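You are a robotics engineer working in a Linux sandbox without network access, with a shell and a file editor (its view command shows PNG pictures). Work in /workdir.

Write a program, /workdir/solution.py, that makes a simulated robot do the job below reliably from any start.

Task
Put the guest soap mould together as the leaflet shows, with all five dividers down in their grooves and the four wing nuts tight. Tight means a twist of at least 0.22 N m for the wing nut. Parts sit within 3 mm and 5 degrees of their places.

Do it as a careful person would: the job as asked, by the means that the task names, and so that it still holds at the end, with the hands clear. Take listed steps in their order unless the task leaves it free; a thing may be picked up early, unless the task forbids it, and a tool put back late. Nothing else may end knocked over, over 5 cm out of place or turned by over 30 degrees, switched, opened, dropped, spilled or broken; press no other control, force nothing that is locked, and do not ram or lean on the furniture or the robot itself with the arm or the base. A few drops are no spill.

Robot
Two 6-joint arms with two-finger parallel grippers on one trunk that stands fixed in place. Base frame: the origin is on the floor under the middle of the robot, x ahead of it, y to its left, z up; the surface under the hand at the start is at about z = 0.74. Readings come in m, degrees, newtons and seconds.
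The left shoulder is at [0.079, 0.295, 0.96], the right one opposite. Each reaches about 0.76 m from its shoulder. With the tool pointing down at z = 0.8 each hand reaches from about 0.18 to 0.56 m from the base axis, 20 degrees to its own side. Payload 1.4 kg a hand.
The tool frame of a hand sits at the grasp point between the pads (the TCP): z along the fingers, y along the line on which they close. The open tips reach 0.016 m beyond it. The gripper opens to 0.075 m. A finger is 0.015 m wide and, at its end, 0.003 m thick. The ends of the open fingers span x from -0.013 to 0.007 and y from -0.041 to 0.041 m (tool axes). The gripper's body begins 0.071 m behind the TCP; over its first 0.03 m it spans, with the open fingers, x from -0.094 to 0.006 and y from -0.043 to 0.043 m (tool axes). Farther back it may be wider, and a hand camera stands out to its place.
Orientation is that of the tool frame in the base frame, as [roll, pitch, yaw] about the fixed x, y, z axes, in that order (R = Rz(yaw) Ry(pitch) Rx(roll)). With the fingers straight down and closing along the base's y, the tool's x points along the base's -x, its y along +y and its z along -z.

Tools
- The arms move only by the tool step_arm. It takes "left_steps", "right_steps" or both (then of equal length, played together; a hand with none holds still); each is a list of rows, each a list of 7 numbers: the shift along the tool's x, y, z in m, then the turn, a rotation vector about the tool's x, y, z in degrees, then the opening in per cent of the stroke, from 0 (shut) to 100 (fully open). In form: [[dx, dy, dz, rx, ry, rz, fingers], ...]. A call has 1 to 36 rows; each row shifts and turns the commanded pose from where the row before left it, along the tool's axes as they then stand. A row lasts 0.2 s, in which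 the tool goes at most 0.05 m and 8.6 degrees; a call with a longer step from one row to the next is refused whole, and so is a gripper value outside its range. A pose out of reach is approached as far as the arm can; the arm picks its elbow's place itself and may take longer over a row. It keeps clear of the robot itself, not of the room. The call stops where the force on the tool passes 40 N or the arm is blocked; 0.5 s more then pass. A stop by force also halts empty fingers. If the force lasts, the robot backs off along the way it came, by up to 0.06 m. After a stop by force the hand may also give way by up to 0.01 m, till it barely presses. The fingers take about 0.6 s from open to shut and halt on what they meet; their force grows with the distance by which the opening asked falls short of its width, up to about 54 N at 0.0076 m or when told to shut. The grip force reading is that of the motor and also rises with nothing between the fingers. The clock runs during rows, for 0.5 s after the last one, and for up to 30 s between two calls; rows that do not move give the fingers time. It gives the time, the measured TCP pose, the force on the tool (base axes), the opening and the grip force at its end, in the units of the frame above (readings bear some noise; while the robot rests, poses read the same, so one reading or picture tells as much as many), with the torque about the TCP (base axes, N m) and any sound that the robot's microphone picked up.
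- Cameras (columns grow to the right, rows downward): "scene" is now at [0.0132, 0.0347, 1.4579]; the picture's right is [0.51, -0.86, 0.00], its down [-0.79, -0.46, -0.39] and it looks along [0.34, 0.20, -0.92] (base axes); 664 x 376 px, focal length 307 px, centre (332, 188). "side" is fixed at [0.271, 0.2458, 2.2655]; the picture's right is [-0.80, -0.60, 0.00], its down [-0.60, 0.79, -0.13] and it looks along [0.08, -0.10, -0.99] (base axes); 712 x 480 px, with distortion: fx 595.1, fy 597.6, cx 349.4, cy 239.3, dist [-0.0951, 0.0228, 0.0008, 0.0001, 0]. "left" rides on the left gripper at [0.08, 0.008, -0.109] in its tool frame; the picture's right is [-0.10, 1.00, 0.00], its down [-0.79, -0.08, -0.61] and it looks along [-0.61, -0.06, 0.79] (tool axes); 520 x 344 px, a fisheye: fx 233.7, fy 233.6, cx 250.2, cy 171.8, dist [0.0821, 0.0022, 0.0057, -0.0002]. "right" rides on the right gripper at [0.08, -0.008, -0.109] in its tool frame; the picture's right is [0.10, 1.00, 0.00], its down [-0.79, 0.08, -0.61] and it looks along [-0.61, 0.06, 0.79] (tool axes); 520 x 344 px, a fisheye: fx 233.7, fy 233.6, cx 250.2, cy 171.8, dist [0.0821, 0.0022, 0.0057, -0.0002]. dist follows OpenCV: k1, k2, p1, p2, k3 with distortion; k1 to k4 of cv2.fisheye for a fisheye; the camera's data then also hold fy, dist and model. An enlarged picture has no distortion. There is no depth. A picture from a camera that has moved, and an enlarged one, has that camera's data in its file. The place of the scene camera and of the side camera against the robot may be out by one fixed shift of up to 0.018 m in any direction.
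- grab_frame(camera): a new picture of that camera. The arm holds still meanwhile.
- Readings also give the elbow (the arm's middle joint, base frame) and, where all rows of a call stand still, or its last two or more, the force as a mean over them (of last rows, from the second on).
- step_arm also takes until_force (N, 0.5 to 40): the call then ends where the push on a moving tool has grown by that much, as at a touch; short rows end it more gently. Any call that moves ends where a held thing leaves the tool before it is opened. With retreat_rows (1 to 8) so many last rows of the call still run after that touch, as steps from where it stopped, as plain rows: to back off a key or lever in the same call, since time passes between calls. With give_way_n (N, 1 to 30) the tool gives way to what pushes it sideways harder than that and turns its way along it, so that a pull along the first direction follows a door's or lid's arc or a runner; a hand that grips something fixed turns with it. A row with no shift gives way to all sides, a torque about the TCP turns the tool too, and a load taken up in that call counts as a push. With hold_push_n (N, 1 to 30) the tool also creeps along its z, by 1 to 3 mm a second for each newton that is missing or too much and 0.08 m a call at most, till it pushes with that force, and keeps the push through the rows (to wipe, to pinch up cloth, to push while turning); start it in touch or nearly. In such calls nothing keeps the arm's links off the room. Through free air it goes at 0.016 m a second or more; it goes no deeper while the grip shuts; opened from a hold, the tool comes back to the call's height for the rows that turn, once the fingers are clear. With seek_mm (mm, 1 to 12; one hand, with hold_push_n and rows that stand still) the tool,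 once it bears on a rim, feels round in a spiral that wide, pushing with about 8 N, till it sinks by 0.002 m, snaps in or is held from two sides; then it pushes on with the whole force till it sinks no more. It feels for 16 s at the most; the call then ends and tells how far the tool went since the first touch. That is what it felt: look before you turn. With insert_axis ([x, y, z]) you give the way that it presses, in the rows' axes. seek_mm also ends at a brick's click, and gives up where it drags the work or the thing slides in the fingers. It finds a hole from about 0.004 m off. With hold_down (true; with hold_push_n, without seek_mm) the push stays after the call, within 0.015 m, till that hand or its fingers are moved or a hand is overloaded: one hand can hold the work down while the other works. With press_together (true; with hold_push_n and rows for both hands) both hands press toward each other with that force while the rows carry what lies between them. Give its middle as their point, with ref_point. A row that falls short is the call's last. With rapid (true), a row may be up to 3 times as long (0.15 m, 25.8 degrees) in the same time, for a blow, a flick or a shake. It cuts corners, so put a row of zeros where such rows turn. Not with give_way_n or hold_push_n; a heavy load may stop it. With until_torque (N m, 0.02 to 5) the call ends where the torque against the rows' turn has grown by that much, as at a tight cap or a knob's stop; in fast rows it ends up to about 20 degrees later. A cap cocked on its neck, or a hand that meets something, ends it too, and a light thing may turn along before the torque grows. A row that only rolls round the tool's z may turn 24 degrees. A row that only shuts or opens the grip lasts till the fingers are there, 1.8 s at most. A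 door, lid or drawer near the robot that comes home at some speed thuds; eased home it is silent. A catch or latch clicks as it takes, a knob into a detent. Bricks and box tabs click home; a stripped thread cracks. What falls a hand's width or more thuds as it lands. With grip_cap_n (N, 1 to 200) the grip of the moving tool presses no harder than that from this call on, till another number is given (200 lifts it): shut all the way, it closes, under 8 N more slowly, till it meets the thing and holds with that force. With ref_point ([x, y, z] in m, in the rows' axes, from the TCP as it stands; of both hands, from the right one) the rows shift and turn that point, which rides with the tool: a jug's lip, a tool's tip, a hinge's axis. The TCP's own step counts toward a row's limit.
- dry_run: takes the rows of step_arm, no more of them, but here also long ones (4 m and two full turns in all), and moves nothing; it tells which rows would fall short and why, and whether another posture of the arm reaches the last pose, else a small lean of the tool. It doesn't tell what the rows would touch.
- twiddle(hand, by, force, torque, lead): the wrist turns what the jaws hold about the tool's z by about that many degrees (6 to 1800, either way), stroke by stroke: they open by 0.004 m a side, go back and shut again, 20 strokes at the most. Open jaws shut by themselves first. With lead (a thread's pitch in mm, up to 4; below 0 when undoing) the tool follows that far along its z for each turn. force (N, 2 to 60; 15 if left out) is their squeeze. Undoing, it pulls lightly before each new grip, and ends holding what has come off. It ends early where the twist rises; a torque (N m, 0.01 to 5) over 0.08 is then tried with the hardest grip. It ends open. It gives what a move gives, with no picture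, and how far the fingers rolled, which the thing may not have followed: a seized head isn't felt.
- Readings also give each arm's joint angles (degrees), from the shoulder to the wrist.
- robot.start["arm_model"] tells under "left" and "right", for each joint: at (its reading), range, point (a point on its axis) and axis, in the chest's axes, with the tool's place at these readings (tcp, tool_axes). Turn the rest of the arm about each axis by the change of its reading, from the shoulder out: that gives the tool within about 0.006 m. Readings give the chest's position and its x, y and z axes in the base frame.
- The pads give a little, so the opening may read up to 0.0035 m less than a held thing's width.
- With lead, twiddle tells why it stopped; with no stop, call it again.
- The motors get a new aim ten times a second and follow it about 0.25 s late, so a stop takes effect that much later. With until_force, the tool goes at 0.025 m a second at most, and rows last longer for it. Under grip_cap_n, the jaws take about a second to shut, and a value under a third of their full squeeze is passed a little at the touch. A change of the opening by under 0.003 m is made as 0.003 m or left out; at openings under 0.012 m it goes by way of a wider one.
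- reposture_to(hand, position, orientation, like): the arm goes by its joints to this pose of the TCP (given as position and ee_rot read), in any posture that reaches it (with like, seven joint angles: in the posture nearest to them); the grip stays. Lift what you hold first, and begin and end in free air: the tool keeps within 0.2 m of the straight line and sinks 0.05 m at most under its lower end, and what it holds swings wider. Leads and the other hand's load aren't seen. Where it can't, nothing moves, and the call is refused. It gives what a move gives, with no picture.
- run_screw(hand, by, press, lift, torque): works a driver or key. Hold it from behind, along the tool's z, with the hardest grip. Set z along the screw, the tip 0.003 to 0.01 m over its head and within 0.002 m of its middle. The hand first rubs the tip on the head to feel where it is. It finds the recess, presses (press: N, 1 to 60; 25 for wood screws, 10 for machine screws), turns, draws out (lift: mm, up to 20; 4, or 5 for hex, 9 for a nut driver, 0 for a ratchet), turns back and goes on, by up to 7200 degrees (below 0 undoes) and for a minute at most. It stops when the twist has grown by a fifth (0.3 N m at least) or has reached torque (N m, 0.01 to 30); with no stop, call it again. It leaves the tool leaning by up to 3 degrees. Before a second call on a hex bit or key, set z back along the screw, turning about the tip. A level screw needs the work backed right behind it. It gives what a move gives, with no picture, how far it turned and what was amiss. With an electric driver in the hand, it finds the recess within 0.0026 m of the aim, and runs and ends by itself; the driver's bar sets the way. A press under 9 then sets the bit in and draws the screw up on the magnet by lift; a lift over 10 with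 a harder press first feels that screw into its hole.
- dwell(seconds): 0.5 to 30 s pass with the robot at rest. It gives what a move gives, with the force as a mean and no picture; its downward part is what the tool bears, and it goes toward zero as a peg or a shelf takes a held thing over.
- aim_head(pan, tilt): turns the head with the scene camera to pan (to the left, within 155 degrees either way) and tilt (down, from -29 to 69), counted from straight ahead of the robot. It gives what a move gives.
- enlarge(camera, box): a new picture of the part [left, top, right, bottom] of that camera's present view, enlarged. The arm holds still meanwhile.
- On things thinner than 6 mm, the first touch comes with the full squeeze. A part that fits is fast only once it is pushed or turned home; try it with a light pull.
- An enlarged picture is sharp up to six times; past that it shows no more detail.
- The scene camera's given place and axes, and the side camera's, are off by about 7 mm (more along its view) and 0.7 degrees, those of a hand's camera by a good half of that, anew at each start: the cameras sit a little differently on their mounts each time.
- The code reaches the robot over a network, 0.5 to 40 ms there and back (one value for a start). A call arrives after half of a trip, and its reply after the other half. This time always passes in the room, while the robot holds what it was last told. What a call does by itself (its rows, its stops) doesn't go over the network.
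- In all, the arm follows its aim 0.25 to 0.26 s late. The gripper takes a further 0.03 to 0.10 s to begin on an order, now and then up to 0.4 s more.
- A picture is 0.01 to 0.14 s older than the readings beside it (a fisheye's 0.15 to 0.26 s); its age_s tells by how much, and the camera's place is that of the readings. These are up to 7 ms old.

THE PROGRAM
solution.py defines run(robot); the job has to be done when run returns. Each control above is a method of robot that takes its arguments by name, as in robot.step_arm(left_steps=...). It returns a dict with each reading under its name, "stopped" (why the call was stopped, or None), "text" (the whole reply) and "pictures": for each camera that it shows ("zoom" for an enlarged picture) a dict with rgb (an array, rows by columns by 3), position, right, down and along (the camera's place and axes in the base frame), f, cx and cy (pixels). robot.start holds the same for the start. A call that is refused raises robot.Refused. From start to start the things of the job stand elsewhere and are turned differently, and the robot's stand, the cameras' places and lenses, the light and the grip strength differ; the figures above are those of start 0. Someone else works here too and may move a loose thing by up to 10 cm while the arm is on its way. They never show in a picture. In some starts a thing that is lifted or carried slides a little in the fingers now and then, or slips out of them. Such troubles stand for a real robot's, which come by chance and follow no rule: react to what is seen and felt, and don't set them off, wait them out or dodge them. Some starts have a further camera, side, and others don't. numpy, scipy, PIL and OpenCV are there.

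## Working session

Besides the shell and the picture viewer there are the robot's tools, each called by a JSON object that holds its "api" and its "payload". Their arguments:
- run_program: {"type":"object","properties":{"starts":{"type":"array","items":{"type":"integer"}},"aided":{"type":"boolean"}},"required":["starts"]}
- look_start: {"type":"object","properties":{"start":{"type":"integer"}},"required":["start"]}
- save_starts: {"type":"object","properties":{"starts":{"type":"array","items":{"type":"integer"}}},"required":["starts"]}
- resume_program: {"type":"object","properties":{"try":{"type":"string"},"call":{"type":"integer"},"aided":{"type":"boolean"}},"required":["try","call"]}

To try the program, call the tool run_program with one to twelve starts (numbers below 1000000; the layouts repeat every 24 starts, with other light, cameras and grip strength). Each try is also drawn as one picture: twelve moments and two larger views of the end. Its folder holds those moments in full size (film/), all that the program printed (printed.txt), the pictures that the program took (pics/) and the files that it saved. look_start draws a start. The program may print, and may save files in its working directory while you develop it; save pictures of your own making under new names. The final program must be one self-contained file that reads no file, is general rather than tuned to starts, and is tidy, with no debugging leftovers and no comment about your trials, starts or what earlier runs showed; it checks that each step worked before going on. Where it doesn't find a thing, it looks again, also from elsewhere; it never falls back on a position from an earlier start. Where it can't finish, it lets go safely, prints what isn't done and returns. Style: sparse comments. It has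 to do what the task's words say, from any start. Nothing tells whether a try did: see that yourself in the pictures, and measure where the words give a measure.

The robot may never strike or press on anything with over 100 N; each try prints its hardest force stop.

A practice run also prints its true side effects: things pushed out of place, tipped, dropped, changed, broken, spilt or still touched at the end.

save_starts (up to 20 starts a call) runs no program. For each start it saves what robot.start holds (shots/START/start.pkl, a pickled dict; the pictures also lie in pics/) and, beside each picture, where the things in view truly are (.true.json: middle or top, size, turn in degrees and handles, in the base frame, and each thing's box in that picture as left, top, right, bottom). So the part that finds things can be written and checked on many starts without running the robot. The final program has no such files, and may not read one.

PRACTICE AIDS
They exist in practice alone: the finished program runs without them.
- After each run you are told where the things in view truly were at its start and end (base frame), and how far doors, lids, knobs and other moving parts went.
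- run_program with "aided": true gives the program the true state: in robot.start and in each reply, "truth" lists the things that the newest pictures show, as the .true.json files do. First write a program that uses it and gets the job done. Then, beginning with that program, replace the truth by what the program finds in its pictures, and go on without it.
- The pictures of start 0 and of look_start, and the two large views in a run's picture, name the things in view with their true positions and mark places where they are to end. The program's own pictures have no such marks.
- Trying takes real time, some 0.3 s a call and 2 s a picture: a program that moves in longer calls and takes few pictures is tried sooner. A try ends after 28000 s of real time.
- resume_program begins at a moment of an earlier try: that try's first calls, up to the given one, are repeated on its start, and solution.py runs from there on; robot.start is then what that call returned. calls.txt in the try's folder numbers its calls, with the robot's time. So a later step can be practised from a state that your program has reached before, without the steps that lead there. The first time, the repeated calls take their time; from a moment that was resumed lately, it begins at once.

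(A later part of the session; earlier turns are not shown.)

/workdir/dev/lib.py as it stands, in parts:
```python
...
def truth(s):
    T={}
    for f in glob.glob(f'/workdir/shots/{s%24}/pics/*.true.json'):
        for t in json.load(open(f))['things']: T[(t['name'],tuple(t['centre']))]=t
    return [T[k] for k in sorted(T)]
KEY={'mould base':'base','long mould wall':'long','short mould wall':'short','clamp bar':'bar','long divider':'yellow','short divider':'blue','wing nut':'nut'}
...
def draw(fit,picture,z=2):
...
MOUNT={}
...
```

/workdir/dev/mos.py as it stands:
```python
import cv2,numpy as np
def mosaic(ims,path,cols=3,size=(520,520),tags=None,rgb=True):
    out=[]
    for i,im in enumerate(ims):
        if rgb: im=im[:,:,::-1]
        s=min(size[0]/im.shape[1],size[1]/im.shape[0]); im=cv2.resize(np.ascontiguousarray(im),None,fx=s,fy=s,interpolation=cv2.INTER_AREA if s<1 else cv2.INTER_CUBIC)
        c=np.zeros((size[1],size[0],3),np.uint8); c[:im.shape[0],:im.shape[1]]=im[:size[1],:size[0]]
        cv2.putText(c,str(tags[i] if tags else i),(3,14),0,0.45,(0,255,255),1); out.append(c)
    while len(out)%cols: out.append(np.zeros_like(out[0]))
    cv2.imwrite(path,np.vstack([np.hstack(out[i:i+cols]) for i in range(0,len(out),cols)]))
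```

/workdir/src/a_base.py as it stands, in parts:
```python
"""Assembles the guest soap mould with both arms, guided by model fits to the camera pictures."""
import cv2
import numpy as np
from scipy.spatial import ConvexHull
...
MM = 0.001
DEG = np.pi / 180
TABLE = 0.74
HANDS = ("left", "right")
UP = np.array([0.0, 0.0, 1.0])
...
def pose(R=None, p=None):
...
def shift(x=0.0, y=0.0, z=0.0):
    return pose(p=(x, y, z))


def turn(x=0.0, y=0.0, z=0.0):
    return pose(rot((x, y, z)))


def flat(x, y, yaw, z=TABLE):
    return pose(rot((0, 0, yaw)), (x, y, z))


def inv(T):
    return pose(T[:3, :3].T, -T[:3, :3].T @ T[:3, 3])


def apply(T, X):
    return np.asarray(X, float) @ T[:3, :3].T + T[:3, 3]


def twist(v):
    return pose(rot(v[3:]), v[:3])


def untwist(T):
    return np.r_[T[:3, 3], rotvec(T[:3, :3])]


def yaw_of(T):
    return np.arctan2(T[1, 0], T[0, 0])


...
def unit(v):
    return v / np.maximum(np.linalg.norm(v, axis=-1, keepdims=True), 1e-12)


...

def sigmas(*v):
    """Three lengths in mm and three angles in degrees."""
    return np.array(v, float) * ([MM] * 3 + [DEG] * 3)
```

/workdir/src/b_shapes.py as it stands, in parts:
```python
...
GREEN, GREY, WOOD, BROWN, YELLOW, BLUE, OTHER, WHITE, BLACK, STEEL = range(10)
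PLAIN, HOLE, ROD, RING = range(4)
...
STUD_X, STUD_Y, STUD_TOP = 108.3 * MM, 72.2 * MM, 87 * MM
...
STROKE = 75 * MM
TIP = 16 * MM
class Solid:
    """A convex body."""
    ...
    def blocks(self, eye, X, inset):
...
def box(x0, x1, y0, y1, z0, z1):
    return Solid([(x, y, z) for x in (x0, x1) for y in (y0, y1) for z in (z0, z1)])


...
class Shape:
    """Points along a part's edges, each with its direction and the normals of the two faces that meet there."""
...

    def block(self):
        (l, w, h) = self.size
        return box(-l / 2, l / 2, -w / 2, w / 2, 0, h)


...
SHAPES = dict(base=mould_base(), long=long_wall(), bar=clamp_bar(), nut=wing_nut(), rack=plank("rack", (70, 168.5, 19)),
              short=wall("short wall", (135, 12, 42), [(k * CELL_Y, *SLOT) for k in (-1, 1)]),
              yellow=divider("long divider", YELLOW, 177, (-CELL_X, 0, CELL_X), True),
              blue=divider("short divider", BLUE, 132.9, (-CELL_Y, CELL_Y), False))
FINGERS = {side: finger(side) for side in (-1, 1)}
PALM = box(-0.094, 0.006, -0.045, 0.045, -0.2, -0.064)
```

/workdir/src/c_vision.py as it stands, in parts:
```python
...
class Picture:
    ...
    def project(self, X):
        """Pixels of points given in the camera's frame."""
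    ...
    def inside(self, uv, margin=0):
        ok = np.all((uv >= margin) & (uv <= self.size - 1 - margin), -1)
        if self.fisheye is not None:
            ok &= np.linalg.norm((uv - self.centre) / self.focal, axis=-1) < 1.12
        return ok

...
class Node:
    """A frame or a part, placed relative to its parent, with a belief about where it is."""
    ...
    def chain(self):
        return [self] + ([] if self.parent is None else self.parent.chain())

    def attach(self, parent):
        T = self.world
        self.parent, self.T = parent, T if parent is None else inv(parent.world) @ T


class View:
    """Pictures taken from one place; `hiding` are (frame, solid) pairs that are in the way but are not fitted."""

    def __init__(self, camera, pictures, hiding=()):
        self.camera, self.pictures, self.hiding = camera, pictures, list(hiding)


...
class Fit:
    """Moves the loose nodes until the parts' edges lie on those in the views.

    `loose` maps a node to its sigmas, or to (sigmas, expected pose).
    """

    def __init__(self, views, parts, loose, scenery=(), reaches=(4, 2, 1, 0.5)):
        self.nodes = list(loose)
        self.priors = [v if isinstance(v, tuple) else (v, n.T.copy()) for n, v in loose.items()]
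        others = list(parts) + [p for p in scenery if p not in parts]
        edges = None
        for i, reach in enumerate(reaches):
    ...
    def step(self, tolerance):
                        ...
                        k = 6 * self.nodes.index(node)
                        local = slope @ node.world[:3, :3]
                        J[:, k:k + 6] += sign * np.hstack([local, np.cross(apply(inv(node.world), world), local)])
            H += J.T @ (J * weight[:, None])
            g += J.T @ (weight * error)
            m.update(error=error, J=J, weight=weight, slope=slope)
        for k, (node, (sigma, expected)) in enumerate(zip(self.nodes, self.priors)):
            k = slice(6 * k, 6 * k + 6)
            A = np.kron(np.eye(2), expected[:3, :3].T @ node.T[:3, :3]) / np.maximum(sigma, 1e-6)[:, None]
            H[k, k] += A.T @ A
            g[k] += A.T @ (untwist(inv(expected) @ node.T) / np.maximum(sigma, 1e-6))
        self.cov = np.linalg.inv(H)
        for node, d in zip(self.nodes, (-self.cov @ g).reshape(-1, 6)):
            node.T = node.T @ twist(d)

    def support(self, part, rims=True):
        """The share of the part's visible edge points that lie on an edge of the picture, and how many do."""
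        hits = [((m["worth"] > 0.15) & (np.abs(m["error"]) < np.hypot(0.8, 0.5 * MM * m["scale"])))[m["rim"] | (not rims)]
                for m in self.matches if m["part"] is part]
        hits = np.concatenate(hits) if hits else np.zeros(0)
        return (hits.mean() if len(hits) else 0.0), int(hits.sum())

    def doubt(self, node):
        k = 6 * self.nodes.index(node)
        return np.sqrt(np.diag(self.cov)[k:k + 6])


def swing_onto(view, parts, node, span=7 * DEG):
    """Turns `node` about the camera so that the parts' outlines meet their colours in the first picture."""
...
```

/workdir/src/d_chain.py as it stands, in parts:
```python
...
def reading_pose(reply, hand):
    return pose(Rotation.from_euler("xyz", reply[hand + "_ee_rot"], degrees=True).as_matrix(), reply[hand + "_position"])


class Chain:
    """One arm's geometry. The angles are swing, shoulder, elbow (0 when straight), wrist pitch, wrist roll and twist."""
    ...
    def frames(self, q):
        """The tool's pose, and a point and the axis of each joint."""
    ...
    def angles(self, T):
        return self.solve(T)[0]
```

{"api": "run_program", "payload": {"starts": [0]}}

```text
start 0: the program ran to its end; ended at 208 s after 102 calls; force stops 0; side effects: none; picture: runs/016_start0/film.png
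truly, at the start (base frame, m): mould base middle [0.442, 0.121, 0.783], turned -95.0 degrees; long mould wall middle [0.577, 0.408, 0.761], turned 26.0 degrees; short mould wall middle [0.306, 0.439, 0.761], turned -172.0 degrees; clamp bar middle [0.252, 0.156, 0.747], turned -87.0 degrees; long mould wall middle [0.32, 0.311, 0.761], turned 173.0 degrees; short mould wall middle [0.288, 0.5, 0.761], turned 3.0 degrees; clamp bar middle [0.307, 0.13, 0.747], turned -89.0 degrees; long divider middle [0.501, -0.039, 0.771], turned -1.0 degrees; long divider middle [0.5, -0.074, 0.771], turned -1.0 degrees; short divider middle [0.5, -0.109, 0.771], turned -1.0 degrees; short divider middle [0.499, -0.144, 0.771], turned -1.0 degrees; short divider middle [0.499, -0.179, 0.771], turned -1.0 degrees; wing nut middle [0.361, -0.067, 0.749], turned 155.0 degrees; wing nut middle [0.355, -0.139, 0.749], turned -99.0 degrees; wing nut middle [0.581, 0.019, 0.749], turned -132.0 degrees; wing nut middle [0.294, -0.086, 0.749], turned -4.0 degrees
truly, at the end (base frame, m): mould base middle [0.442, 0.121, 0.783], turned -95.0 degrees; long mould wall middle [0.577, 0.408, 0.761], turned 26.0 degrees; short mould wall middle [0.306, 0.439, 0.761], turned -172.0 degrees; clamp bar middle [0.252, 0.156, 0.747], turned -87.0 degrees; long mould wall middle [0.32, 0.311, 0.761], turned 173.0 degrees; short mould wall middle [0.288, 0.5, 0.761], turned 3.0 degrees; clamp bar middle [0.307, 0.13, 0.747], turned -89.0 degrees; long divider middle [0.501, -0.039, 0.771], turned -1.0 degrees; long divider middle [0.5, -0.074, 0.771], turned -1.0 degrees; short divider middle [0.5, -0.109, 0.771], turned -1.0 degrees; short divider middle [0.499, -0.144, 0.771], turned -1.0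 degrees; short divider middle [0.499, -0.179, 0.771], turned -1.0 degrees; wing nut middle [0.361, -0.067, 0.749], turned 155.0 degrees; wing nut middle [0.355, -0.139, 0.749], turned -99.0 degrees; wing nut middle [0.581, 0.019, 0.749], turned -132.0 degrees; wing nut middle [0.294, -0.086, 0.749], turned -4.0 degrees
0 [-0.15  0.1  -0.25  0.23  0.08  0.1  -0.46 -1.16  0.52] [0.13 0.22 0.33 0.2  0.11 0.19 0.89 0.8  0.62]
1 [-0.01  0.04  0.05  0.05  0.03  0.19 -0.63  0.18 -0.41] [0.1  0.14 0.28 0.17 0.07 0.14 0.62 0.95 0.9 ]
2 [ 0.01  0.25 -0.22  0.25 -0.08  0.12 -0.18  0.41 -0.75] [0.08 0.26 0.33 0.21 0.09 0.08 0.72 0.68 0.92]
3 [-0.01  0.12  0.17 -0.05 -0.02  0.05 -0.81  0.39 -1.49] [0.06 0.09 0.21 0.15 0.08 0.18 0.79 0.48 0.53]
4 [ 0.    0.05  0.3  -0.2   0.05  0.02 -0.81  0.26 -1.54] [0.09 0.12 0.17 0.2  0.07 0.09 0.79 0.6  0.83]
0 [-0.08  0.21  0.28  0.    0.09  0.01 -2.05 -0.5  -1.85] [0.1  0.18 0.2  0.15 0.08 0.14 0.49 0.36 0.43]
1 [ 0.04  0.25  0.26 -0.15  0.05  0.08 -1.28  0.15 -2.05] [0.17 0.13 0.13 0.14 0.11 0.22 0.54 0.74 0.36]
2 [ 0.    0.41  0.21 -0.08 -0.02 -0.02 -1.51  0.15 -2.6 ] [0.11 0.15 0.18 0.16 0.11 0.15 0.51 0.49 0.45]
3 [-0.07  0.09  0.2  -0.1   0.06 -0.28 -0.8  -0.59 -1.11] [0.09 0.09 0.09 0.14 0.09 0.12 0.74 0.44 0.61]
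4 [-0.25  0.09  0.17 -0.1   0.05 -0.34 -0.74 -1.43 -1.03] [0.1  0.19 0.13 0.12 0.07 0.1  0.59 0.47 0.59]
```

```bash
cd /workdir; ls src dev
sed -n '/^def visible_edges/,/^def find_edges/p' src/c_vision.py | head -50
```

```text
dev:
__pycache__
an1.py
an2.py
an3.py
col.py
dims.py
kin.py
lib.py
mos.py
t1.py
t2.py
t3.py
t4.py
t5.py
top.py

src:
a_base.py
b_shapes.py
c_vision.py
d_chain.py
def visible_edges(part, view, others):
    """The part's edge points that the camera sees: place, outward direction (part's frame), kind and colour."""
    rows = part.shape.rows
    eye = apply(inv(part.world), view.camera.world[:3, 3])
    P, along, a, b = rows[:, :3], rows[:, 3:6], rows[:, 6:9], rows[:, 9:12]
    radius, kind = rows[:, 12:13], rows[:, 13]
    sight = unit(eye - P)
    fa, fb = np.sum(a * sight, 1), np.sum(b * sight, 1)
    out = unit(np.cross(along, sight))
    rod, hole = kind == ROD, kind == HOLE
    out *= np.where(rod, a[:, 0], np.sign(np.sum(out * np.where(hole[:, None], b, a + b), 1)))[:, None]
    rim = np.minimum(fa, fb) < 0.0
    bisector = unit(a + b)
    axis = P - radius * bisector / np.maximum(np.sum(bisector * a, 1, keepdims=True), 0.5)
    X = np.where(rod[:, None], P + radius * out, axis + radius * np.where(rim[:, None], out, bisector))
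    keep = np.where(hole | (kind == RING), fa > 0.3, rod | np.where(rim, np.maximum(fa, fb) > 0.0, np.minimum(fa, fb) > 0.15))
    keep &= np.abs(np.sum(along * sight, 1)) < 0.96
    index = np.flatnonzero(keep)
    world = apply(part.world, X[index])
    own = (kind[index] != PLAIN) & (part.shape.colour != STEEL)
    alike = np.zeros(len(index), bool)
    seen = np.ones(len(index), bool)
    eye = view.camera.world[:3, 3]
    beyond = world + 0.12 * unit(world - eye) + 0.001 * out[index] @ part.world[:3, :3].T
    for other in others:
        T = inv(other.world)
        local, far, e = apply(T, world), apply(T, beyond), apply(T, eye)
        for solid in other.shape.solids:
            seen &= ~solid.blocks(e, local, 0.35 * MM if other is part else -0.3 * MM) | (other is part) & own
            if other.shape.colour == part.shape.colour and other is not part:
                alike |= solid.blocks(e, far, 0.0)
    for frame, solid in view.hiding:
        T = inv(frame.world)
        seen &= ~solid.blocks(apply(T, eye), apply(T, world), -1.0 * MM)
    index, alike = index[seen], alike[seen]
    return dict(X=X[index], along=along[index], out=out[index], rim=rim[index] & ~alike & (kind[index] == PLAIN),
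                kind=kind[index], colour=rows[index, 14].astype(int), index=index)


def find_edges(picture, T, edges, reach):
```

```bash
cd /workdir; python3 - <<'E'
p='/workdir/src/c_vision.py'; s=open(p).read()
old=s[s.index("    own = (kind[index] != PLAIN)"):s.index("    index, alike = index[seen], alike[seen]")]
new='''    exempt = (kind[index] != PLAIN) & (part.shape.colour != STEEL)
    eye = view.camera.world[:3, 3]
    beyond = world + 0.12 * unit(world - eye) + 0.001 * out[index] @ part.world[:3, :3].T
    seen = ~hidden(part, eye, world, 0.35 * MM) | exempt
    alike = np.zeros(len(index), bool)
    for other in others:
        if other is not part:
            seen &= ~hidden(other, eye, world, -0.3 * MM)
            if other.shape.colour == part.shape.colour:
                alike |= hidden(other, eye, beyond, 0.0)
    for other in view.hiding:
        seen &= ~hidden(other, eye, world, -1.0 * MM)
'''
s=s.replace(old,new)
s=s.replace('''def visible_edges(''','''def hidden(part, eye, X, inset):
    T = inv(part.world)
    eye, X = apply(T, eye), apply(T, X)
    near = part.shape.hull.blocks(eye, X, inset)
    if near.any() and len(part.shape.solids) > 1:
        near[near] = np.any([solid.blocks(eye, X[near], inset) for solid in part.shape.solids], 0)
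    return near


def visible_edges(''')
s=s.replace("`hiding` are (frame, solid) pairs that are in the way but are not fitted.","`hiding` are bodies that are in the way but are not fitted.")
s=s.replace("    `loose` maps a node to its sigmas, or to (sigmas, expected pose).","    `loose` maps a node to its sigmas or covariance, or to a pair of that and its expected pose.")
old=s[s.index("            A = np.kron(np.eye(2), expected"):s.index("        self.cov = np.linalg.inv(H)")]
new='''            A = np.kron(np.eye(2), expected[:3, :3].T @ node.T[:3, :3])
            W = A.T @ np.linalg.inv(sigma if sigma.ndim == 2 else np.diag(sigma ** 2 + 1e-12))
            H[k, k] += W @ A
            g[k] += W @ untwist(inv(expected) @ node.T)
'''
s=s.replace(old,new)
s=s.replace('''    def doubt(self, node):
        k = 6 * self.nodes.index(node)
        return np.sqrt(np.diag(self.cov)[k:k + 6])
''','''    def doubt(self, node):
        k = 6 * self.nodes.index(node)
        return self.cov[k:k + 6, k:k + 6]
''')
open(p,'w').write(s)
p='/workdir/src/b_shapes.py'; s=open(p).read()
s=s.replace('''    def block(self):''','''    @cached_property
    def hull(self):
        return Solid(np.vstack([solid.corners for solid in self.solids]))

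    def block(self):''')
s=s.replace("PALM = box(-0.094, 0.006, -0.045, 0.045, -0.2, -0.064)",'''PALM = Shape("palm", BLACK, (0, 0, 0))
PALM.solids.append(box(-0.094, 0.006, -0.045, 0.045, -0.2, -0.064))''')
open(p,'w').write(s)
p='/workdir/src/a_base.py'; s=open(p).read()
s=s.replace("import cv2\n","from functools import cached_property\n\nimport cv2\n")
s=s.replace('''def sigmas(''','''def blend(A, B, t):
    return A @ twist(t * untwist(inv(A) @ B))


def sigmas(''')
open(p,'w').write(s)
E
cat > src/e_arm.py <<'E'


# ---------------------------------------------------------------- arms

FRICTION = np.array([0.3, 0.8, 0.45, 0.4, 0.4, 0.45]) * DEG
SWAY = FRICTION * (1, 1, -1, -1, 1, 1)
PLAY = np.array([0.17, 0.03, 0.03, 0.03, 0.08, 0.06]) * DEG
DOWN = np.diag([-1.0, 1.0, -1.0, 1.0])


class Calibration:
    """A Kalman filter for the gap between the tool's reading and its true pose; its last six states are local."""

    SIGMAS = np.r_[np.array([0.7, 1, 1.5, 2, 1.5, 3.5, 0.1, 0.4, 0.8, 0.8]) * DEG, [0.006] * 6, 0.5 * PLAY[0],
                   sigmas(15, 15, 2, 0.15, 0.15, 0.8), sigmas(1, 1, 1, 0.5, 0.5, 0.5), sigmas(0.8, 0.8, 0.8, 0.2, 0.2, 0.2)]

    def __init__(self, chain):
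        self.chain = chain
        self.state = np.zeros(len(self.SIGMAS))
        self.state[6:10] = np.array([0.04, 0.1, 0.7, 1.0]) * DEG
        self.state[16] = PLAY[0]
        self.cov = np.diag(self.SIGMAS ** 2)

    def features(self, q, slack):
        T, P, A = self.chain.frames(q)
        J = np.vstack([np.cross(A, T[:3, 3] - P).T, A.T])
        masses = np.array([(P[1] + P[2]) / 2, (P[2] + P[3]) / 2, P[4], apply(T, (-0.03, 0, -0.09))])
        weights = np.outer([12, 9, 8, 7], -UP)
        load = [A[i] @ np.cross(masses - P[i], weights)[min(i - 1, 3):].sum(0) for i in range(1, 5)]
        base = np.eye(6)
        base[:3, 3:] = np.cross(np.eye(3), T[:3, 3] - P[0]).T
        world = np.hstack([J, J[:, 1:5] * load, J * (q - (0, 0.5, 1, 1.5, 0, 0)), J @ (slack / PLAY[0])[:, None], base])
        turned = np.kron(np.eye(2), T[:3, :3].T)
        return np.hstack([turned @ world, np.eye(6), turned])

    def gap(self, q, slack=np.zeros(6)):
        return self.features(q, slack) @ self.state

    def doubt(self, q, slack):
        H = self.features(q, slack)
        return H @ self.cov @ H.T

    def travel(self, distance):
        keep = np.ones(len(self.state))
        keep[-6:] = 0.96 * np.exp(-distance / 0.12)
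        self.state *= keep
        self.cov = self.cov * np.outer(keep, keep) + np.diag((1 - keep ** 2) * self.SIGMAS ** 2)

    def learn(self, q, slack, change, doubt):
        H = self.features(q, slack)
        before = H @ self.cov @ H.T
        gain = self.cov @ H.T @ np.linalg.inv(before)
        self.state += gain @ change
        self.cov -= gain @ (before - doubt) @ gain.T


class Arm:
    def __init__(self, robot, hand):
        self.robot, self.hand = robot, hand
        self.chain = Chain(robot.start, hand)
        self.calibration = Calibration(self.chain)
        self.aim = reading_pose(robot.start, hand)
        self.q = self.chain.angles(self.aim)
        self.slack = np.zeros(6)
        self.opening = STROKE
        self.tool = Node(self.aim)
        self.camera = Node(inv(self.aim) @ Picture(robot.start["pictures"][hand]).given, parent=self.tool)
        self.fingers = [Node(np.eye(4), FINGERS[side], self.tool) for side in (-1, 1)]
        self.bodies = self.fingers + [Node(np.eye(4), PALM, self.tool)]
        self.held = None
        self.still = True
        self.note(robot.start, [])

    def note(self, reply, path):
        """Takes in a reply, and follows the play in the gears along the path that led to it."""
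        q = self.chain.angles(reading_pose(reply, self.hand))
        motor, link = self.q, self.q + self.slack
        for aim in path:
            motor = np.clip(motor, aim - FRICTION, aim + FRICTION)
            link = np.clip(link, motor - PLAY, motor + PLAY)
        self.slack = np.clip(link - q, -PLAY, PLAY)
        self.calibration.travel(np.linalg.norm((q - self.q) * (0.4, 0.4, 0.3, 0.2, 0.2, 0.1)))
        self.q, self.reply = q, reply
        self.width = reply[self.hand + "_gripper_width"]
        self.force = np.array(reply.get(self.hand + "_mean force", reply[self.hand + "_force"]))
        self.torque = np.array(reply[self.hand + "_torque"])
        self.tool.T = self.chain.pose(q) @ twist(self.calibration.gap(q, self.slack))
        for side, node in zip((-1, 1), self.fingers):
            node.T = shift(y=side * max(self.width, self.held.shape.size[1] if self.held else 0) / 2)

    def angles_for(self, T):
        q = self.chain.angles(T)
        for _ in range(2):
            q = self.chain.angles(T @ inv(twist(self.calibration.gap(q))))
        return q

    def strides(self, q, goal, pace):
        step = untwist(inv(self.chain.pose(q)) @ self.chain.pose(goal))
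        return max(np.linalg.norm(step[:3]) / (0.045 * pace), np.linalg.norm(step[3:]) / (8 * DEG))

    def rows(self, path):
        rows = []
        for q in path:
            T = self.chain.pose(q)
            step = untwist(inv(self.aim) @ T)
            rows.append([*map(float, step[:3]), *map(float, step[3:] / DEG), float(100 * self.opening / STROKE)])
            self.aim = T
        return rows

    def run(self, path, pace=1.0, **options):
        return play({self: path}, pace, **options)

    def wait(self, rows=2, **options):
        return self.run([self.chain.angles(self.aim)] * rows, **options)

    def jaws(self, opening, **options):
        self.opening = opening
        return self.wait(3, **options)

    def track(self, poses):
        """Joint aims that lead the joints' friction along these true poses."""
        path = np.array([self.q] + [self.angles_for(T) for T in poses])
        lead = np.zeros(6)
        aims = []
        for before, q in zip(path, path[1:]):
            lead = np.clip(lead + 4 * (q - before), -FRICTION, FRICTION)
            aims.append(q + lead)
        return aims

    def glide(self, T, step=0.012, **options):
        start = self.tool.T
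        gap = untwist(inv(start) @ T)
        n = int(max(np.linalg.norm(gap[:3]) / step, np.linalg.norm(gap[3:]) / (5 * DEG))) + 1
        return self.run(self.track([blend(start, T, (i + 1) / n) for i in range(n)]), **options)

    def settle(self, T, within=sigmas(1.5, 1.5, 2, 1, 1, 1), tries=4, shake=2.2):
        """Shakes the joints free of their friction about the goal, until the tool rests close enough to it."""
        goal = self.angles_for(T)
        for i in range(tries):
            self.run([goal + SWAY * a * (-1) ** k for k, a in enumerate(np.linspace(shake, 0.8, 8))] + [goal] * 2)
            self.aim = self.chain.pose(goal + (self.q - goal) * (0.7 if i == 0 else 0.4))
            if np.all(np.abs(untwist(inv(T) @ self.tool.T)) < within):
                return True
        return False


def play(paths, pace=1.0, **options):
    """Runs joint paths of equal length, one for each arm given; tells why it stopped early, if it did."""
    arms = list(paths)
    last = [arm.chain.angles(arm.aim) for arm in arms]
    fine = []
    for goals in zip(*paths.values()):
        n = 1
        while True:
            knots = [np.linspace(q, goal, n + 1) for q, goal in zip(last, goals)]
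            if all(arm.strides(a, b, pace) <= 1 for arm, k in zip(arms, knots) for a, b in zip(k, k[1:])):
                break
            n += 1 + n // 4
        fine += list(zip(*[k[1:] for k in knots]))
        last = goals
    for i in range(0, len(fine), 36):
        parts = list(zip(*fine[i:i + 36]))
        reply = arms[0].robot.step_arm(**{arm.hand + "_steps": arm.rows(p) for arm, p in zip(arms, parts)}, **options)
        for arm, p in zip(arms, parts):
            arm.note(reply, [] if reply["stopped"] else p)
            arm.still = len(p) > 1 and np.abs(p[-1] - p[-2]).max() < 1e-6
            if reply["stopped"]:
                arm.aim = arm.chain.pose(arm.q)
        if reply["stopped"]:
            return reply["stopped"]
    return None
E
cat > src/f_world.py <<'E'


# ---------------------------------------------------------------- looking

STANDING = sigmas(1.0, 1.0, 0.1, 0.1, 0.1, 0.5)
RACKED = sigmas(1.5, 1.0, 0.2, 1.0, 0.2, 0.7)
FITTED = sigmas(0.5, 0.5, 0.2, 0.4, 0.1, 0.3)
GRIPPED = sigmas(1.0, 0.3, 1.0, 0.4, 0.7, 0.5)
DISTURBED = sigmas(4, 4, 0.1, 0.1, 0.1, 3)


class Part(Node):
    def __init__(self, kind, T):
        super().__init__(T, SHAPES[kind])
        self.kind, self.slot = kind, None
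        self.sigma = RACKED if kind in ("yellow", "blue") else STANDING

    @property
    def middle(self):
        return apply(self.world, UP * self.shape.size[2] / 2)


class Eyes:
    def __init__(self, robot, arms):
        self.robot, self.arms = robot, arms
        self.hues = {}
        self.parts = []

    def picture(self, camera, box=None):
        if box is None:
            picture = Picture(self.robot.grab_frame(camera=camera)["pictures"][camera], self.hues.get(camera))
            self.hues.setdefault(camera, picture.hue)
            return picture
        return Picture(self.robot.enlarge(camera=camera, box=[int(v) for v in box])["pictures"]["zoom"], self.hues.get(camera))

    def view(self, arm, details=(), half=50):
        """The hand camera's picture, with enlarged ones round the given points."""
        if not arm.still:
            arm.wait()
        pictures = [self.picture(arm.hand)]
        for X in details:
            uv = np.clip(pictures[0].project(apply(inv(arm.camera.world), X)), half, pictures[0].size - half)
            pictures.append(self.picture(arm.hand, np.r_[uv - half, uv + half]))
        return View(arm.camera, pictures, [body for a in self.arms for body in a.bodies])

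    def in_sight(self, view):
        near = []
        for part in self.parts:
            X = apply(inv(view.camera.world) @ part.world, part.shape.rows[::7, :3])
            limit = 0.2 if part.kind == "nut" else 0.36
            if np.sum(view.pictures[0].inside(view.pictures[0].project(X)) & (np.linalg.norm(X, axis=1) < limit)) > 3:
                near.append(part)
        return near

    def calibrate_mount(self, arm):
        """Finds where the camera sits, from the open fingertips."""
        view = self.view(arm, [apply(f.world, UP * 0.008) for f in arm.fingers], 45)
        view.hiding = []
        given, best = arm.camera.T, (0, arm.camera.T)
        for depth in (0, -0.008, 0.008):
            arm.camera.T = given @ shift(z=depth)
            fit = Fit([view], arm.fingers, {arm.camera: (sigmas(4, 4, 8, 0.05, 0.05, 0.3), given)}, reaches=(5, 3, 2, 1, 0.5))
            best = max(best, (min(fit.support(f)[0] for f in arm.fingers), arm.camera.T), key=lambda b: b[0])
        arm.camera.T = best[1]
        return best[0] > 0.55

    def fit(self, arm, view, unsure=None, reaches=(4, 2, 1, 0.5)):
        """Fits the hand and the parts in sight to a view, and learns from it where the arm truly is."""
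        parts = self.in_sight(view)
        expected = arm.tool.T.copy()
        loose = {arm.tool: (arm.calibration.doubt(arm.q, arm.slack), expected)}
        loose.update({p: (unsure or {}).get(p, p.sigma) for p in parts})
        if np.sqrt(np.trace(loose[arm.tool][0][3:, 3:])) > 2 * DEG:
            swing_onto(view, parts, arm.tool)
            Fit([view], parts, {arm.tool: loose[arm.tool]}, self.parts, (12, 8, 5, 3))
        fit = Fit([view], parts, loose, self.parts, reaches)
        arm.calibration.learn(arm.q, arm.slack, untwist(inv(expected) @ arm.tool.T), fit.doubt(arm.tool))
        return fit
E
cat > dev/aid.py <<'E'
exec(open('/workdir/dev/lib.py').read())
LOG=open('log.txt','w'); NPIC=[0]
def log(*a): print(*a,file=LOG,flush=True)
START=int(os.getcwd().split('start')[-1].split('_')[0]) if 'start' in os.getcwd() else 0
def snap(fit,view,tag):
    NPIC[0]+=1; mosaic([draw(fit,p) for p in view.pictures],f'fit{NPIC[0]:03d}_{tag}.jpg',cols=len(view.pictures),size=(700,700) if len(view.pictures)>1 else (1040,690))
_fit=Eyes.fit
def fit_logged(self,arm,view,*a,tag='',**k):
    T=arm.tool.T.copy(); old={p:p.T.copy() for p in self.parts}; t=time.time(); f=_fit(self,arm,view,*a,**k); snap(f,view,tag)
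    log(f'fit{NPIC[0]}',tag,arm.hand,'%.1fs'%(time.time()-t),'tool',untwist(inv(T)@arm.tool.T)/U,' '.join('%s:%.2f/%d'%(p.kind,*f.support(p)) for p in f.nodes[1:]))
    if arm.held: log('    held change',untwist(inv(old[arm.held])@arm.held.T)/U,'sd',np.sqrt(np.diag(f.doubt(arm.held)))/U)
    return f
Eyes.fit=fit_logged
def aided_parts():
    parts=[Part(KEY[t['name']],flat(*t['centre'][:2],t['yaw']*DEG,t['foot_top_z'][0])) for t in truth(START)]
    dv=[p for p in parts if p.kind in('yellow','blue')]; c=np.mean([p.T[:3,3] for p in dv],0)
    return parts+[Part('rack',flat(c[0],c[1],yaw_of(dv[0].T)))]
E
cat > solution.py <<'E'
exec(open('/workdir/dev/aid.py').read())
def run(robot):
    L,R=arms=[Arm(robot,h) for h in HANDS]; eyes=Eyes(robot,arms); eyes.parts=parts=aided_parts()
    base=[p for p in parts if p.kind=='base'][0]
    L.run([np.array([75,0,83,97,0,0])*DEG])
    A=R
    def over(A,T): A.run([A.angles_for(T)])
    over(A,flat(0.36,-0.1,0.8,0.92)@DOWN); A.settle(flat(0.36,-0.1,0.8,0.92)@DOWN)
    log('mount',eyes.calibrate_mount(A),untwist(inv(MOUNT[A.hand])@A.camera.T)/U)
    eyes.fit(A,eyes.view(A),tag='first')
    nut=min([p for p in parts if p.kind=='nut'],key=lambda p:np.linalg.norm(p.middle[:2]-(0.294,-0.086)))
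    G=shift(z=TIP+0.0015)@DOWN
    A.opening=0.04
    T=shift(z=0.07)@nut.world@G; over(A,T); A.settle(T); eyes.fit(A,eyes.view(A,[nut.middle]),{nut:sigmas(3,3,.1,.1,.1,5)},tag='nut')
    T=shift(z=0.022)@nut.world@G; A.glide(T); A.settle(T); eyes.fit(A,eyes.view(A,[nut.middle]),{nut:sigmas(2,2,.1,.1,.1,3)},tag='nut2')
    T=nut.world@G; A.settle(shift(z=0.008)@T,shake=1.8); A.glide(T,0.003); log('at grasp',untwist(inv(T)@A.tool.T)/U)
    A.jaws(0); log('width',A.width,A.reply['text'][-600:]); nut.attach(A.tool); A.held=nut; nut.T[1,3]=0; nut.sigma=GRIPPED
    A.glide(shift(z=0.12)@A.tool.T,0.025); eyes.fit(A,eyes.view(A,[nut.middle],43),{nut:sigmas(2,1,2,3,3,8)},tag='held')
    log('grip',untwist(inv(G)@inv(nut.T))/U)
    stud=min([(x,y) for x in (-STUD_X,STUD_X) for y in (-STUD_Y,STUD_Y)],key=lambda s:np.linalg.norm(apply(base.world,(*s,0))[:2]-(0.06,-0.3)))
    def goal(dz,yaw=1.2): return flat(*apply(base.world,(*stud,0))[:2],yaw,TABLE+STUD_TOP+dz)@turn(z=np.pi)@inv(turn(z=np.pi)@nut.T@turn(z=np.pi)@turn(z=np.pi))@np.eye(4) if 0 else flat(*apply(base.world,(*stud,0))[:2],yaw,TABLE+STUD_TOP+dz)@inv(nut.T)
    tip=lambda:apply(base.world,(*stud,STUD_TOP))
    over(A,goal(0.03)); A.settle(goal(0.03)); eyes.fit(A,eyes.view(A,[tip()]),tag='stud')
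    A.settle(goal(0.02)); eyes.fit(A,eyes.view(A,[tip()]),tag='stud2')
    log('settled',A.settle(goal(0.004),sigmas(.5,.5,1.5,1,1,1),10,1.8))
    def state(tag): log(tag,'nut',(nut.world[:3,3]-tip())/MM,'yaw %.0f'%(yaw_of(nut.world)/DEG),'F',A.force,'M',A.torque,'w',A.width,A.reply['stopped'],[l for l in A.reply['text'].split('\n') if ':' not in l or 'sound' in l])
    state('above'); A.glide(goal(-0.008),0.002); A.wait(); state('pressed'); eyes.fit(A,eyes.view(A,[tip()]),tag='on'); state('seen')
    yaw=1.2
    for stroke in range(5):
        z=(nut.world[2,3]-tip()[2])
        for k in range(3 if stroke or 1 else 2):
            A.run(A.track([goal(z-0.005,yaw-(k*8+i+1)*7.5*DEG) for i in range(8)])+[]); A.wait(); state(f'turn{stroke}.{k}')
        A.run(A.track([goal(z-0.001,yaw-np.pi)]))
        A.jaws(0.05); state('open'); A.held=None; nut.attach(None); eyes.fit(A,eyes.view(A,[tip()]),{nut:sigmas(1,1,2,3,3,8)},tag='free'); state('seen'); log('   tilt',nut.world[:3,2]/DEG)
        z=(nut.world[2,3]-tip()[2]); nut.T=nut.T@turn(z=np.pi); yaw=yaw_of(nut.world)
        g=lambda y:flat(*tip()[:2],y,tip()[2]+z)@G
        A.run(A.track([g(yaw-np.pi+(i+1)*7.5*DEG) for i in range(24)])); A.settle(g(yaw),shake=1.6,tries=2)
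        A.jaws(0); nut.attach(A.tool); A.held=nut; nut.T[1,3]=0; state('shut')
    A.jaws(0.05); A.held=None; nut.attach(None); A.glide(shift(z=0.05)@A.tool.T); eyes.fit(A,eyes.view(A,[tip()]),{nut:sigmas(1,1,2,3,3,8)},tag='end'); state('end')
E
```

```text
(no output)
```

{"api": "run_program", "payload": {"starts": [0]}}

```text
start 0: the program ran to its end; ended at 172 s after 109 calls; force stops 0; side effects: none; picture: runs/017_start0/film.png
truly, at the start (base frame, m): mould base middle [0.442, 0.121, 0.783], turned -95.0 degrees; long mould wall middle [0.577, 0.408, 0.761], turned 26.0 degrees; short mould wall middle [0.306, 0.439, 0.761], turned -172.0 degrees; clamp bar middle [0.252, 0.156, 0.747], turned -87.0 degrees; long mould wall middle [0.32, 0.311, 0.761], turned 173.0 degrees; short mould wall middle [0.288, 0.5, 0.761], turned 3.0 degrees; clamp bar middle [0.307, 0.13, 0.747], turned -89.0 degrees; long divider middle [0.501, -0.039, 0.771], turned -1.0 degrees; long divider middle [0.5, -0.074, 0.771], turned -1.0 degrees; short divider middle [0.5, -0.109, 0.771], turned -1.0 degrees; short divider middle [0.499, -0.144, 0.771], turned -1.0 degrees; short divider middle [0.499, -0.179, 0.771], turned -1.0 degrees; wing nut middle [0.361, -0.067, 0.749], turned 155.0 degrees; wing nut middle [0.355, -0.139, 0.749], turned -99.0 degrees; wing nut middle [0.581, 0.019, 0.749], turned -132.0 degrees; wing nut middle [0.294, -0.086, 0.749], turned -4.0 degrees
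truly, at the end (base frame, m): mould base middle [0.442, 0.121, 0.783], turned -95.0 degrees; long mould wall middle [0.577, 0.408, 0.761], turned 26.0 degrees; short mould wall middle [0.306, 0.439, 0.761], turned -172.0 degrees; clamp bar middle [0.252, 0.156, 0.747], turned -87.0 degrees; long mould wall middle [0.32, 0.311, 0.761], turned 173.0 degrees; short mould wall middle [0.288, 0.5, 0.761], turned 3.0 degrees; clamp bar middle [0.307, 0.13, 0.747], turned -89.0 degrees; long divider middle [0.501, -0.039, 0.771], turned -1.0 degrees; long divider middle [0.5, -0.074, 0.771], turned -1.0 degrees; short divider middle [0.5, -0.109, 0.771], turned -1.0 degrees; short divider middle [0.499, -0.144, 0.771], turned -1.0 degrees; short divider middle [0.499, -0.179, 0.771], turned -1.0 degrees; wing nut middle [0.361, -0.067, 0.749], turned 155.0 degrees; wing nut middle [0.355, -0.139, 0.749], turned -99.0 degrees; wing nut middle [0.581, 0.019, 0.749], turned -132.0 degrees; wing nut middle [0.361, 0.019, 0.83], turned -88.0 degrees
```

```bash
cd /workdir; d=$(ls -d runs/*/ | tail -1); cut -c1-260 $d/log.txt; ls $d
```

```text
mount True [ 4.5  -1.21 -7.54 -0.    0.   -0.08]
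fit1 first right 1.9s tool [-0.28 -2.29 -2.2  -0.18 -0.51 -3.93] bar:0.95/122 yellow:0.73/48 yellow:0.74/62 base:0.09/5 blue:0.98/117 blue:0.75/89 blue:0.83/99 rack:0.92/82
fit2 nut right 0.4s tool [-2.41 -0.7  -0.8   0.84  0.32  0.05] bar:1.00/101 bar:1.00/148 yellow:0.96/47 yellow:0.00/0 base:0.89/184 blue:0.00/0 blue:0.00/0 blue:0.66/21 nut:0.57/77 rack:0.82/18
fit3 nut2 right 0.5s tool [-0.14 -0.33 -0.37  0.05  0.01  0.03] bar:1.00/92 bar:0.79/117 yellow:0.75/12 yellow:0.00/0 base:0.99/90 blue:0.00/0 blue:0.00/0 blue:0.00/0 nut:0.56/74 nut:0.65/53 rack:0.00/0
at grasp [ 0.7  -0.04 -0.06  0.07  0.1  -0.  ]
width 0.0133 0, 0.0, 0.0, 97.2, 82.4, 90.4, 0.0]
left_elbow: [0.065, 0.3189, 1.224]
right_position: [0.2925, -0.0818, 0.7567]
right_ee_rot: [179.4, 0.5, -178.5]
right_force: [0.1, -1.1, 0.3]
right_mean force: [0.06, -0.26, 0.75]
right_torque: [-0.01, -0.03, -0.01]
right_gripper_width: 0.0133
right_grip_force: 53.2
right_joint angles: [38.3, 35.1, 0.0, 113.8, 30.3, 89.8, 36.8]
right_elbow: [0.1949, -0.194, 1.1761]
right joints allow a turn about the tool's z of: [80.0, -160.0]
chest position: [-0.0001, 0.0001, 0.96]
chest axes: [[1.0, 0.0, 0.0], [0.0, 1.0, 0.0], [0.0, 0.0, 1.0]]
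head pan, tilt: [30.4, 66.9]
fit4 held right 0.6s tool [-0.76  0.7   0.04 -0.04 -0.06 -0.01] bar:0.99/147 bar:0.99/146 yellow:0.91/93 yellow:1.00/6 base:0.89/147 blue:0.51/33 blue:1.00/18 blue:0.00/0 nut:0.86/114 rack:0.53/17
    held change [ 0.51  0.58 -0.78  3.72  1.27 -7.7 ] sd [1.03 0.16 1.2  0.59 1.23 0.29]
grip [ 2.44  0.3  -0.24  3.85 -1.09 -7.91]
fit5 stud right 0.5s tool [ 0.15 -1.38  0.66  0.23  0.11 -0.05] bar:1.00/148 bar:0.75/113 yellow:0.99/169 yellow:0.80/127 base:0.87/136 blue:0.96/52 nut:0.43/50 rack:0.91/68
    held change [ 0.15  0.39  0.55 -0.1   0.09 -1.08] sd [0.58 0.1  0.77 0.38 0.66 0.3 ]
fit6 stud2 right 0.5s tool [-0.18 -0.07  0.01  0.04 -0.03  0.04] bar:0.98/145 bar:0.62/91 yellow:0.99/169 yellow:0.79/125 base:0.87/118 blue:0.94/32 nut:0.55/72 rack:0.93/68
    held change [-0.36  0.09 -0.12 -0.11  0.19 -1.06] sd [0.57 0.11 0.71 0.36 0.62 0.29]
settled True
above nut [-0.04 -0.02  4.4 ] yaw 69 F [-0.4 -0.3 -0.3] M [ 0.01 -0.04 -0.03] w 0.0133 None []
pressed nut [ 0.46  0.62 -2.93] yaw 69 F [-0.5   1.63  2.41] M [-0.01 -0.01 -0.02] w 0.0133 None []
fit7 on right 0.5s tool [-0.38 -0.22 -0.9   0.07 -0.06 -0.05] bar:0.99/147 bar:0.50/66 yellow:0.99/153 yellow:0.79/124 base:0.96/109 blue:0.81/13 nut:0.70/92 nut:0.97/57 rack:0.90/62
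    held change [-0.31  0.09 -0.03 -0.    0.19 -0.95] sd [0.57 0.12 0.73 0.36 0.64 0.29]
seen nut [ 0.36  0.81 -2.07] yaw 68 F [-0.5   1.63  2.41] M [-0.01 -0.01 -0.02] w 0.0133 None []
turn0.0 nut [ 0.55  1.44 -4.93] yaw 9 F [ 0.13 -0.76  0.23] M [0.51 0.05 0.06] w 0.0133 None []
turn0.1 nut [ 1.73 -0.13 -5.35] yaw -51 F [1.12 0.67 0.15] M [ 0.32 -0.24  0.08] w 0.0133 None []
turn0.2 nut [ 0.1  -0.29 -5.14] yaw -82 F [1.   0.55 0.09] M [ 0.05 -0.53  0.01] w 0.0133 None []
open nut [ 0.13 -0.55 -3.76] yaw -82 F [ 1.58  1.87 -0.64] M [-0.02 -0.03  0.04] w 0.0504 None []
fit8 free right 0.5s tool [ 0.73  0.48 -0.07 -0.3  -0.1  -0.07] bar:1.00/21 bar:0.76/37 yellow:0.73/52 yellow:0.81/66 base:0.52/27 blue:0.92/12 blue:1.00/15 blue:0.00/0 nut:0.74/98 rack:0.92/36
seen nut [ 1.   -1.88 -6.11] yaw -90 F [ 1.58  1.87 -0.64] M [-0.02 -0.03  0.04] w 0.0504 None []
   tilt [-0.84 -1.95 57.26]
shut nut [-0.47 -2.11 -6.12] yaw 90 F [ 0.03 -0.13  0.13] M [-0.01 -0.02  0.02] w 0.0136 None []
turn1.0 nut [ 0.06 -1.5  -6.66] yaw 36 F [ 0.36  0.65 -0.11] M [-0.02  0.03  0.07] w 0.0136 None []
turn1.1 nut [ 0.47 -0.45 -6.98] yaw -25 F [1.35 1.7  0.6 ] M [-0.14  0.03  0.12] w 0.0136 None []
turn1.2 nut [-0.41  1.41 -7.3 ] yaw -80 F [1.81 0.82 1.  ] M [0.01 0.07 0.05] w 0.0133 None []
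open nut [-0.32  1.25 -7.1 ] yaw -81 F [ 0.66  0.51 -0.22] M [ 0.01 -0.05  0.07] w 0.0504 None []
fit9 free right 0.5s tool [ 0.08 -0.29 -0.19 -0.04  0.01  0.05] bar:1.00/25 bar:0.79/37 yellow:0.74/54 yellow:0.82/76 base:0.55/31 blue:1.00/1 blue:0.94/15 blue:0.00/0 nut:0.67/89 rack:0.89/33
seen nut [ 1.55  1.48 -8.22] yaw -82 F [ 0.66  0.51 -0.22] M [ 0.01 -0.05  0.07] w 0.0504 None []
   tilt [-3.67 -5.33 56.93]
shut nut [ 0.1   1.21 -8.22] yaw 98 F [-0.13  0.58 -0.08] M [-0.01  0.    0.02] w 0.0136 None []
turn2.0 nut [ 2.88  1.07 -8.77] yaw 40 F [1.43 3.59 1.17] M [-0.34 -0.26  0.07] w 0.0136 None []
turn2.1 nut [ 3.58 -0.54 -9.69] yaw -21 F [2.44 2.46 1.58] M [-0.42  0.18  0.07] w 0.014 None []
turn2.2 nut [ 0.75 -1.98 -9.89] yaw -75 F [ 2.43 -0.11  2.06] M [-0.09  0.4   0.04] w 0.014 None []
open nut [ 1.11 -1.11 -9.43] yaw -75 F [ 1.77  0.92 -0.26] M [-0.01  0.05  0.03] w 0.05 None []
fit10 free right 0.5s tool [-0.26  0.19  0.   -0.16 -0.12  0.15] bar:1.00/22 bar:0.92/45 yellow:0.76/54 yellow:0.87/91 base:0.28/16 blue:0.00/0 blue:0.85/11 blue:0.75/3 nut:0.66/87 rack:0.94/31
seen nut [  2.55   0.09 -12.15] yaw -80 F [ 1.77  0.92 -0.26] M [-0.01  0.05  0.03] w 0.05 None []
   tilt [-2.28 -7.36 56.77]
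shut nut [  0.77  -0.29 -12.15] yaw 100 F [-0.78 -0.7  -0.14] M [ 0.01 -0.02  0.04] w 0.0136 None []
turn3.0 nut [  1.08  -0.68 -12.88] yaw 41 F [0.49 2.44 0.69] M [-0.29 -0.2   0.08] w 0.0136 None []
turn3.1 nut [  1.69   0.52 -13.35] yaw -19 F [2.48 2.29 0.78] M [-0.47  0.17  0.05] w 0.0136 None []
turn3.2 nut [  0.62   1.1  -13.67] yaw -76 F [2.95 0.88 1.25] M [-0.03  0.31  0.06] w 0.0136 None []
open nut [  0.52   1.11 -13.37] yaw -76 F [ 2.25  1.1  -0.81] M [ 0.01  0.05 -0.01] w 0.0497 None []
fit11 free right 0.4s tool [ 0.38 -0.13  0.01 -0.04 -0.05 -0.01] bar:0.96/27 bar:0.74/39 yellow:0.94/62 yellow:0.90/94 base:0.87/53 blue:0.00/0 blue:1.00/3 blue:0.80/4 nut:0.81/107 rack:0.91/30
seen nut [  0.03   0.87 -15.34] yaw -78 F [ 2.25  1.1  -0.81] M [ 0.01  0.05 -0.01] w 0.0497 None []
   tilt [ 0.4  -4.4  57.12]
shut nut [ -0.63   0.71 -15.34] yaw 102 F [ 0.1  -0.03  0.04] M [-0.02 -0.07  0.05] w 0.0136 None []
turn4.0 nut [  0.24   0.11 -16.5 ] yaw 43 F [-1.18 -0.52  1.25] M [-0.11 -0.1   0.05] w 0.0136 None []
turn4.1 nut [  1.32   0.33 -16.39] yaw -17 F [-0.1  -0.15  0.09] M [ 0.02 -0.07  0.06] w 0.0133 None []
turn4.2 nut [  0.34   0.69 -16.62] yaw -74 F [1.71 0.82 0.7 ] M [-0.01  0.    0.06] w 0.0133 None []
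open nut [ -0.01   0.2  -16.04] yaw -74 F [ 1.93  1.09 -0.52] M [-0.01  0.02  0.03] w 0.0504 None []
fit12 free right 0.6s tool [ 0.16 -0.12  0.09  0.06 -0.05 -0.1 ] bar:1.00/28 bar:0.65/33 yellow:0.80/55 yellow:0.89/82 base:0.75/43 blue:0.00/0 blue:0.89/8 blue:0.67/2 nut:0.79/101 rack:0.94/30
seen nut [ -0.05  -0.32 -15.85] yaw -74 F [ 1.93  1.09 -0.52] M [-0.01  0.02  0.03] w 0.0504 None []
   tilt [-3.97 -4.04 57.02]
shut nut [ -0.29  -0.4  -15.85] yaw 106 F [-0.77 -1.15  0.15] M [0.01 0.02 0.01] w 0.0133 None []
fit13 end right 0.3s tool [ 0.45 -0.14  0.68 -0.02  0.17  0.16] bar:0.96/91 bar:0.84/169 yellow:0.78/39 base:0.72/113 nut:0.75/89 rack:1.00/28
end nut [  1.48  -0.15 -17.78] yaw 113 F [-0.02  0.16 -0.98] M [ 0.06 -0.01 -0.01] w 0.0504 None []
calls.txt
film
film.png
fit001_first.jpg
fit002_nut.jpg
fit003_nut2.jpg
fit004_held.jpg
fit005_stud.jpg
fit006_stud2.jpg
fit007_on.jpg
fit008_free.jpg
fit009_free.jpg
fit010_free.jpg
fit011_free.jpg
fit012_free.jpg
fit013_end.jpg
log.txt
pics
printed.txt
solution.py
```

```bash
cd /workdir/runs/017_start0; python3 - <<'E'
import cv2,numpy as np,glob,sys
sys.path.insert(0,'/workdir/dev')
from mos import mosaic
fs=sorted(glob.glob('fit*.jpg'))
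ims=[cv2.imread(fs[i])[:,700:] for i in (2,3,5,6,7,9,11,12)]
mosaic(ims,'/workdir/pics/a.png',cols=4,size=(490,490),rgb=False,tags=[fs[i] for i in (2,3,5,6,7,9,11,12)])
E
```

```text
(no output)
```

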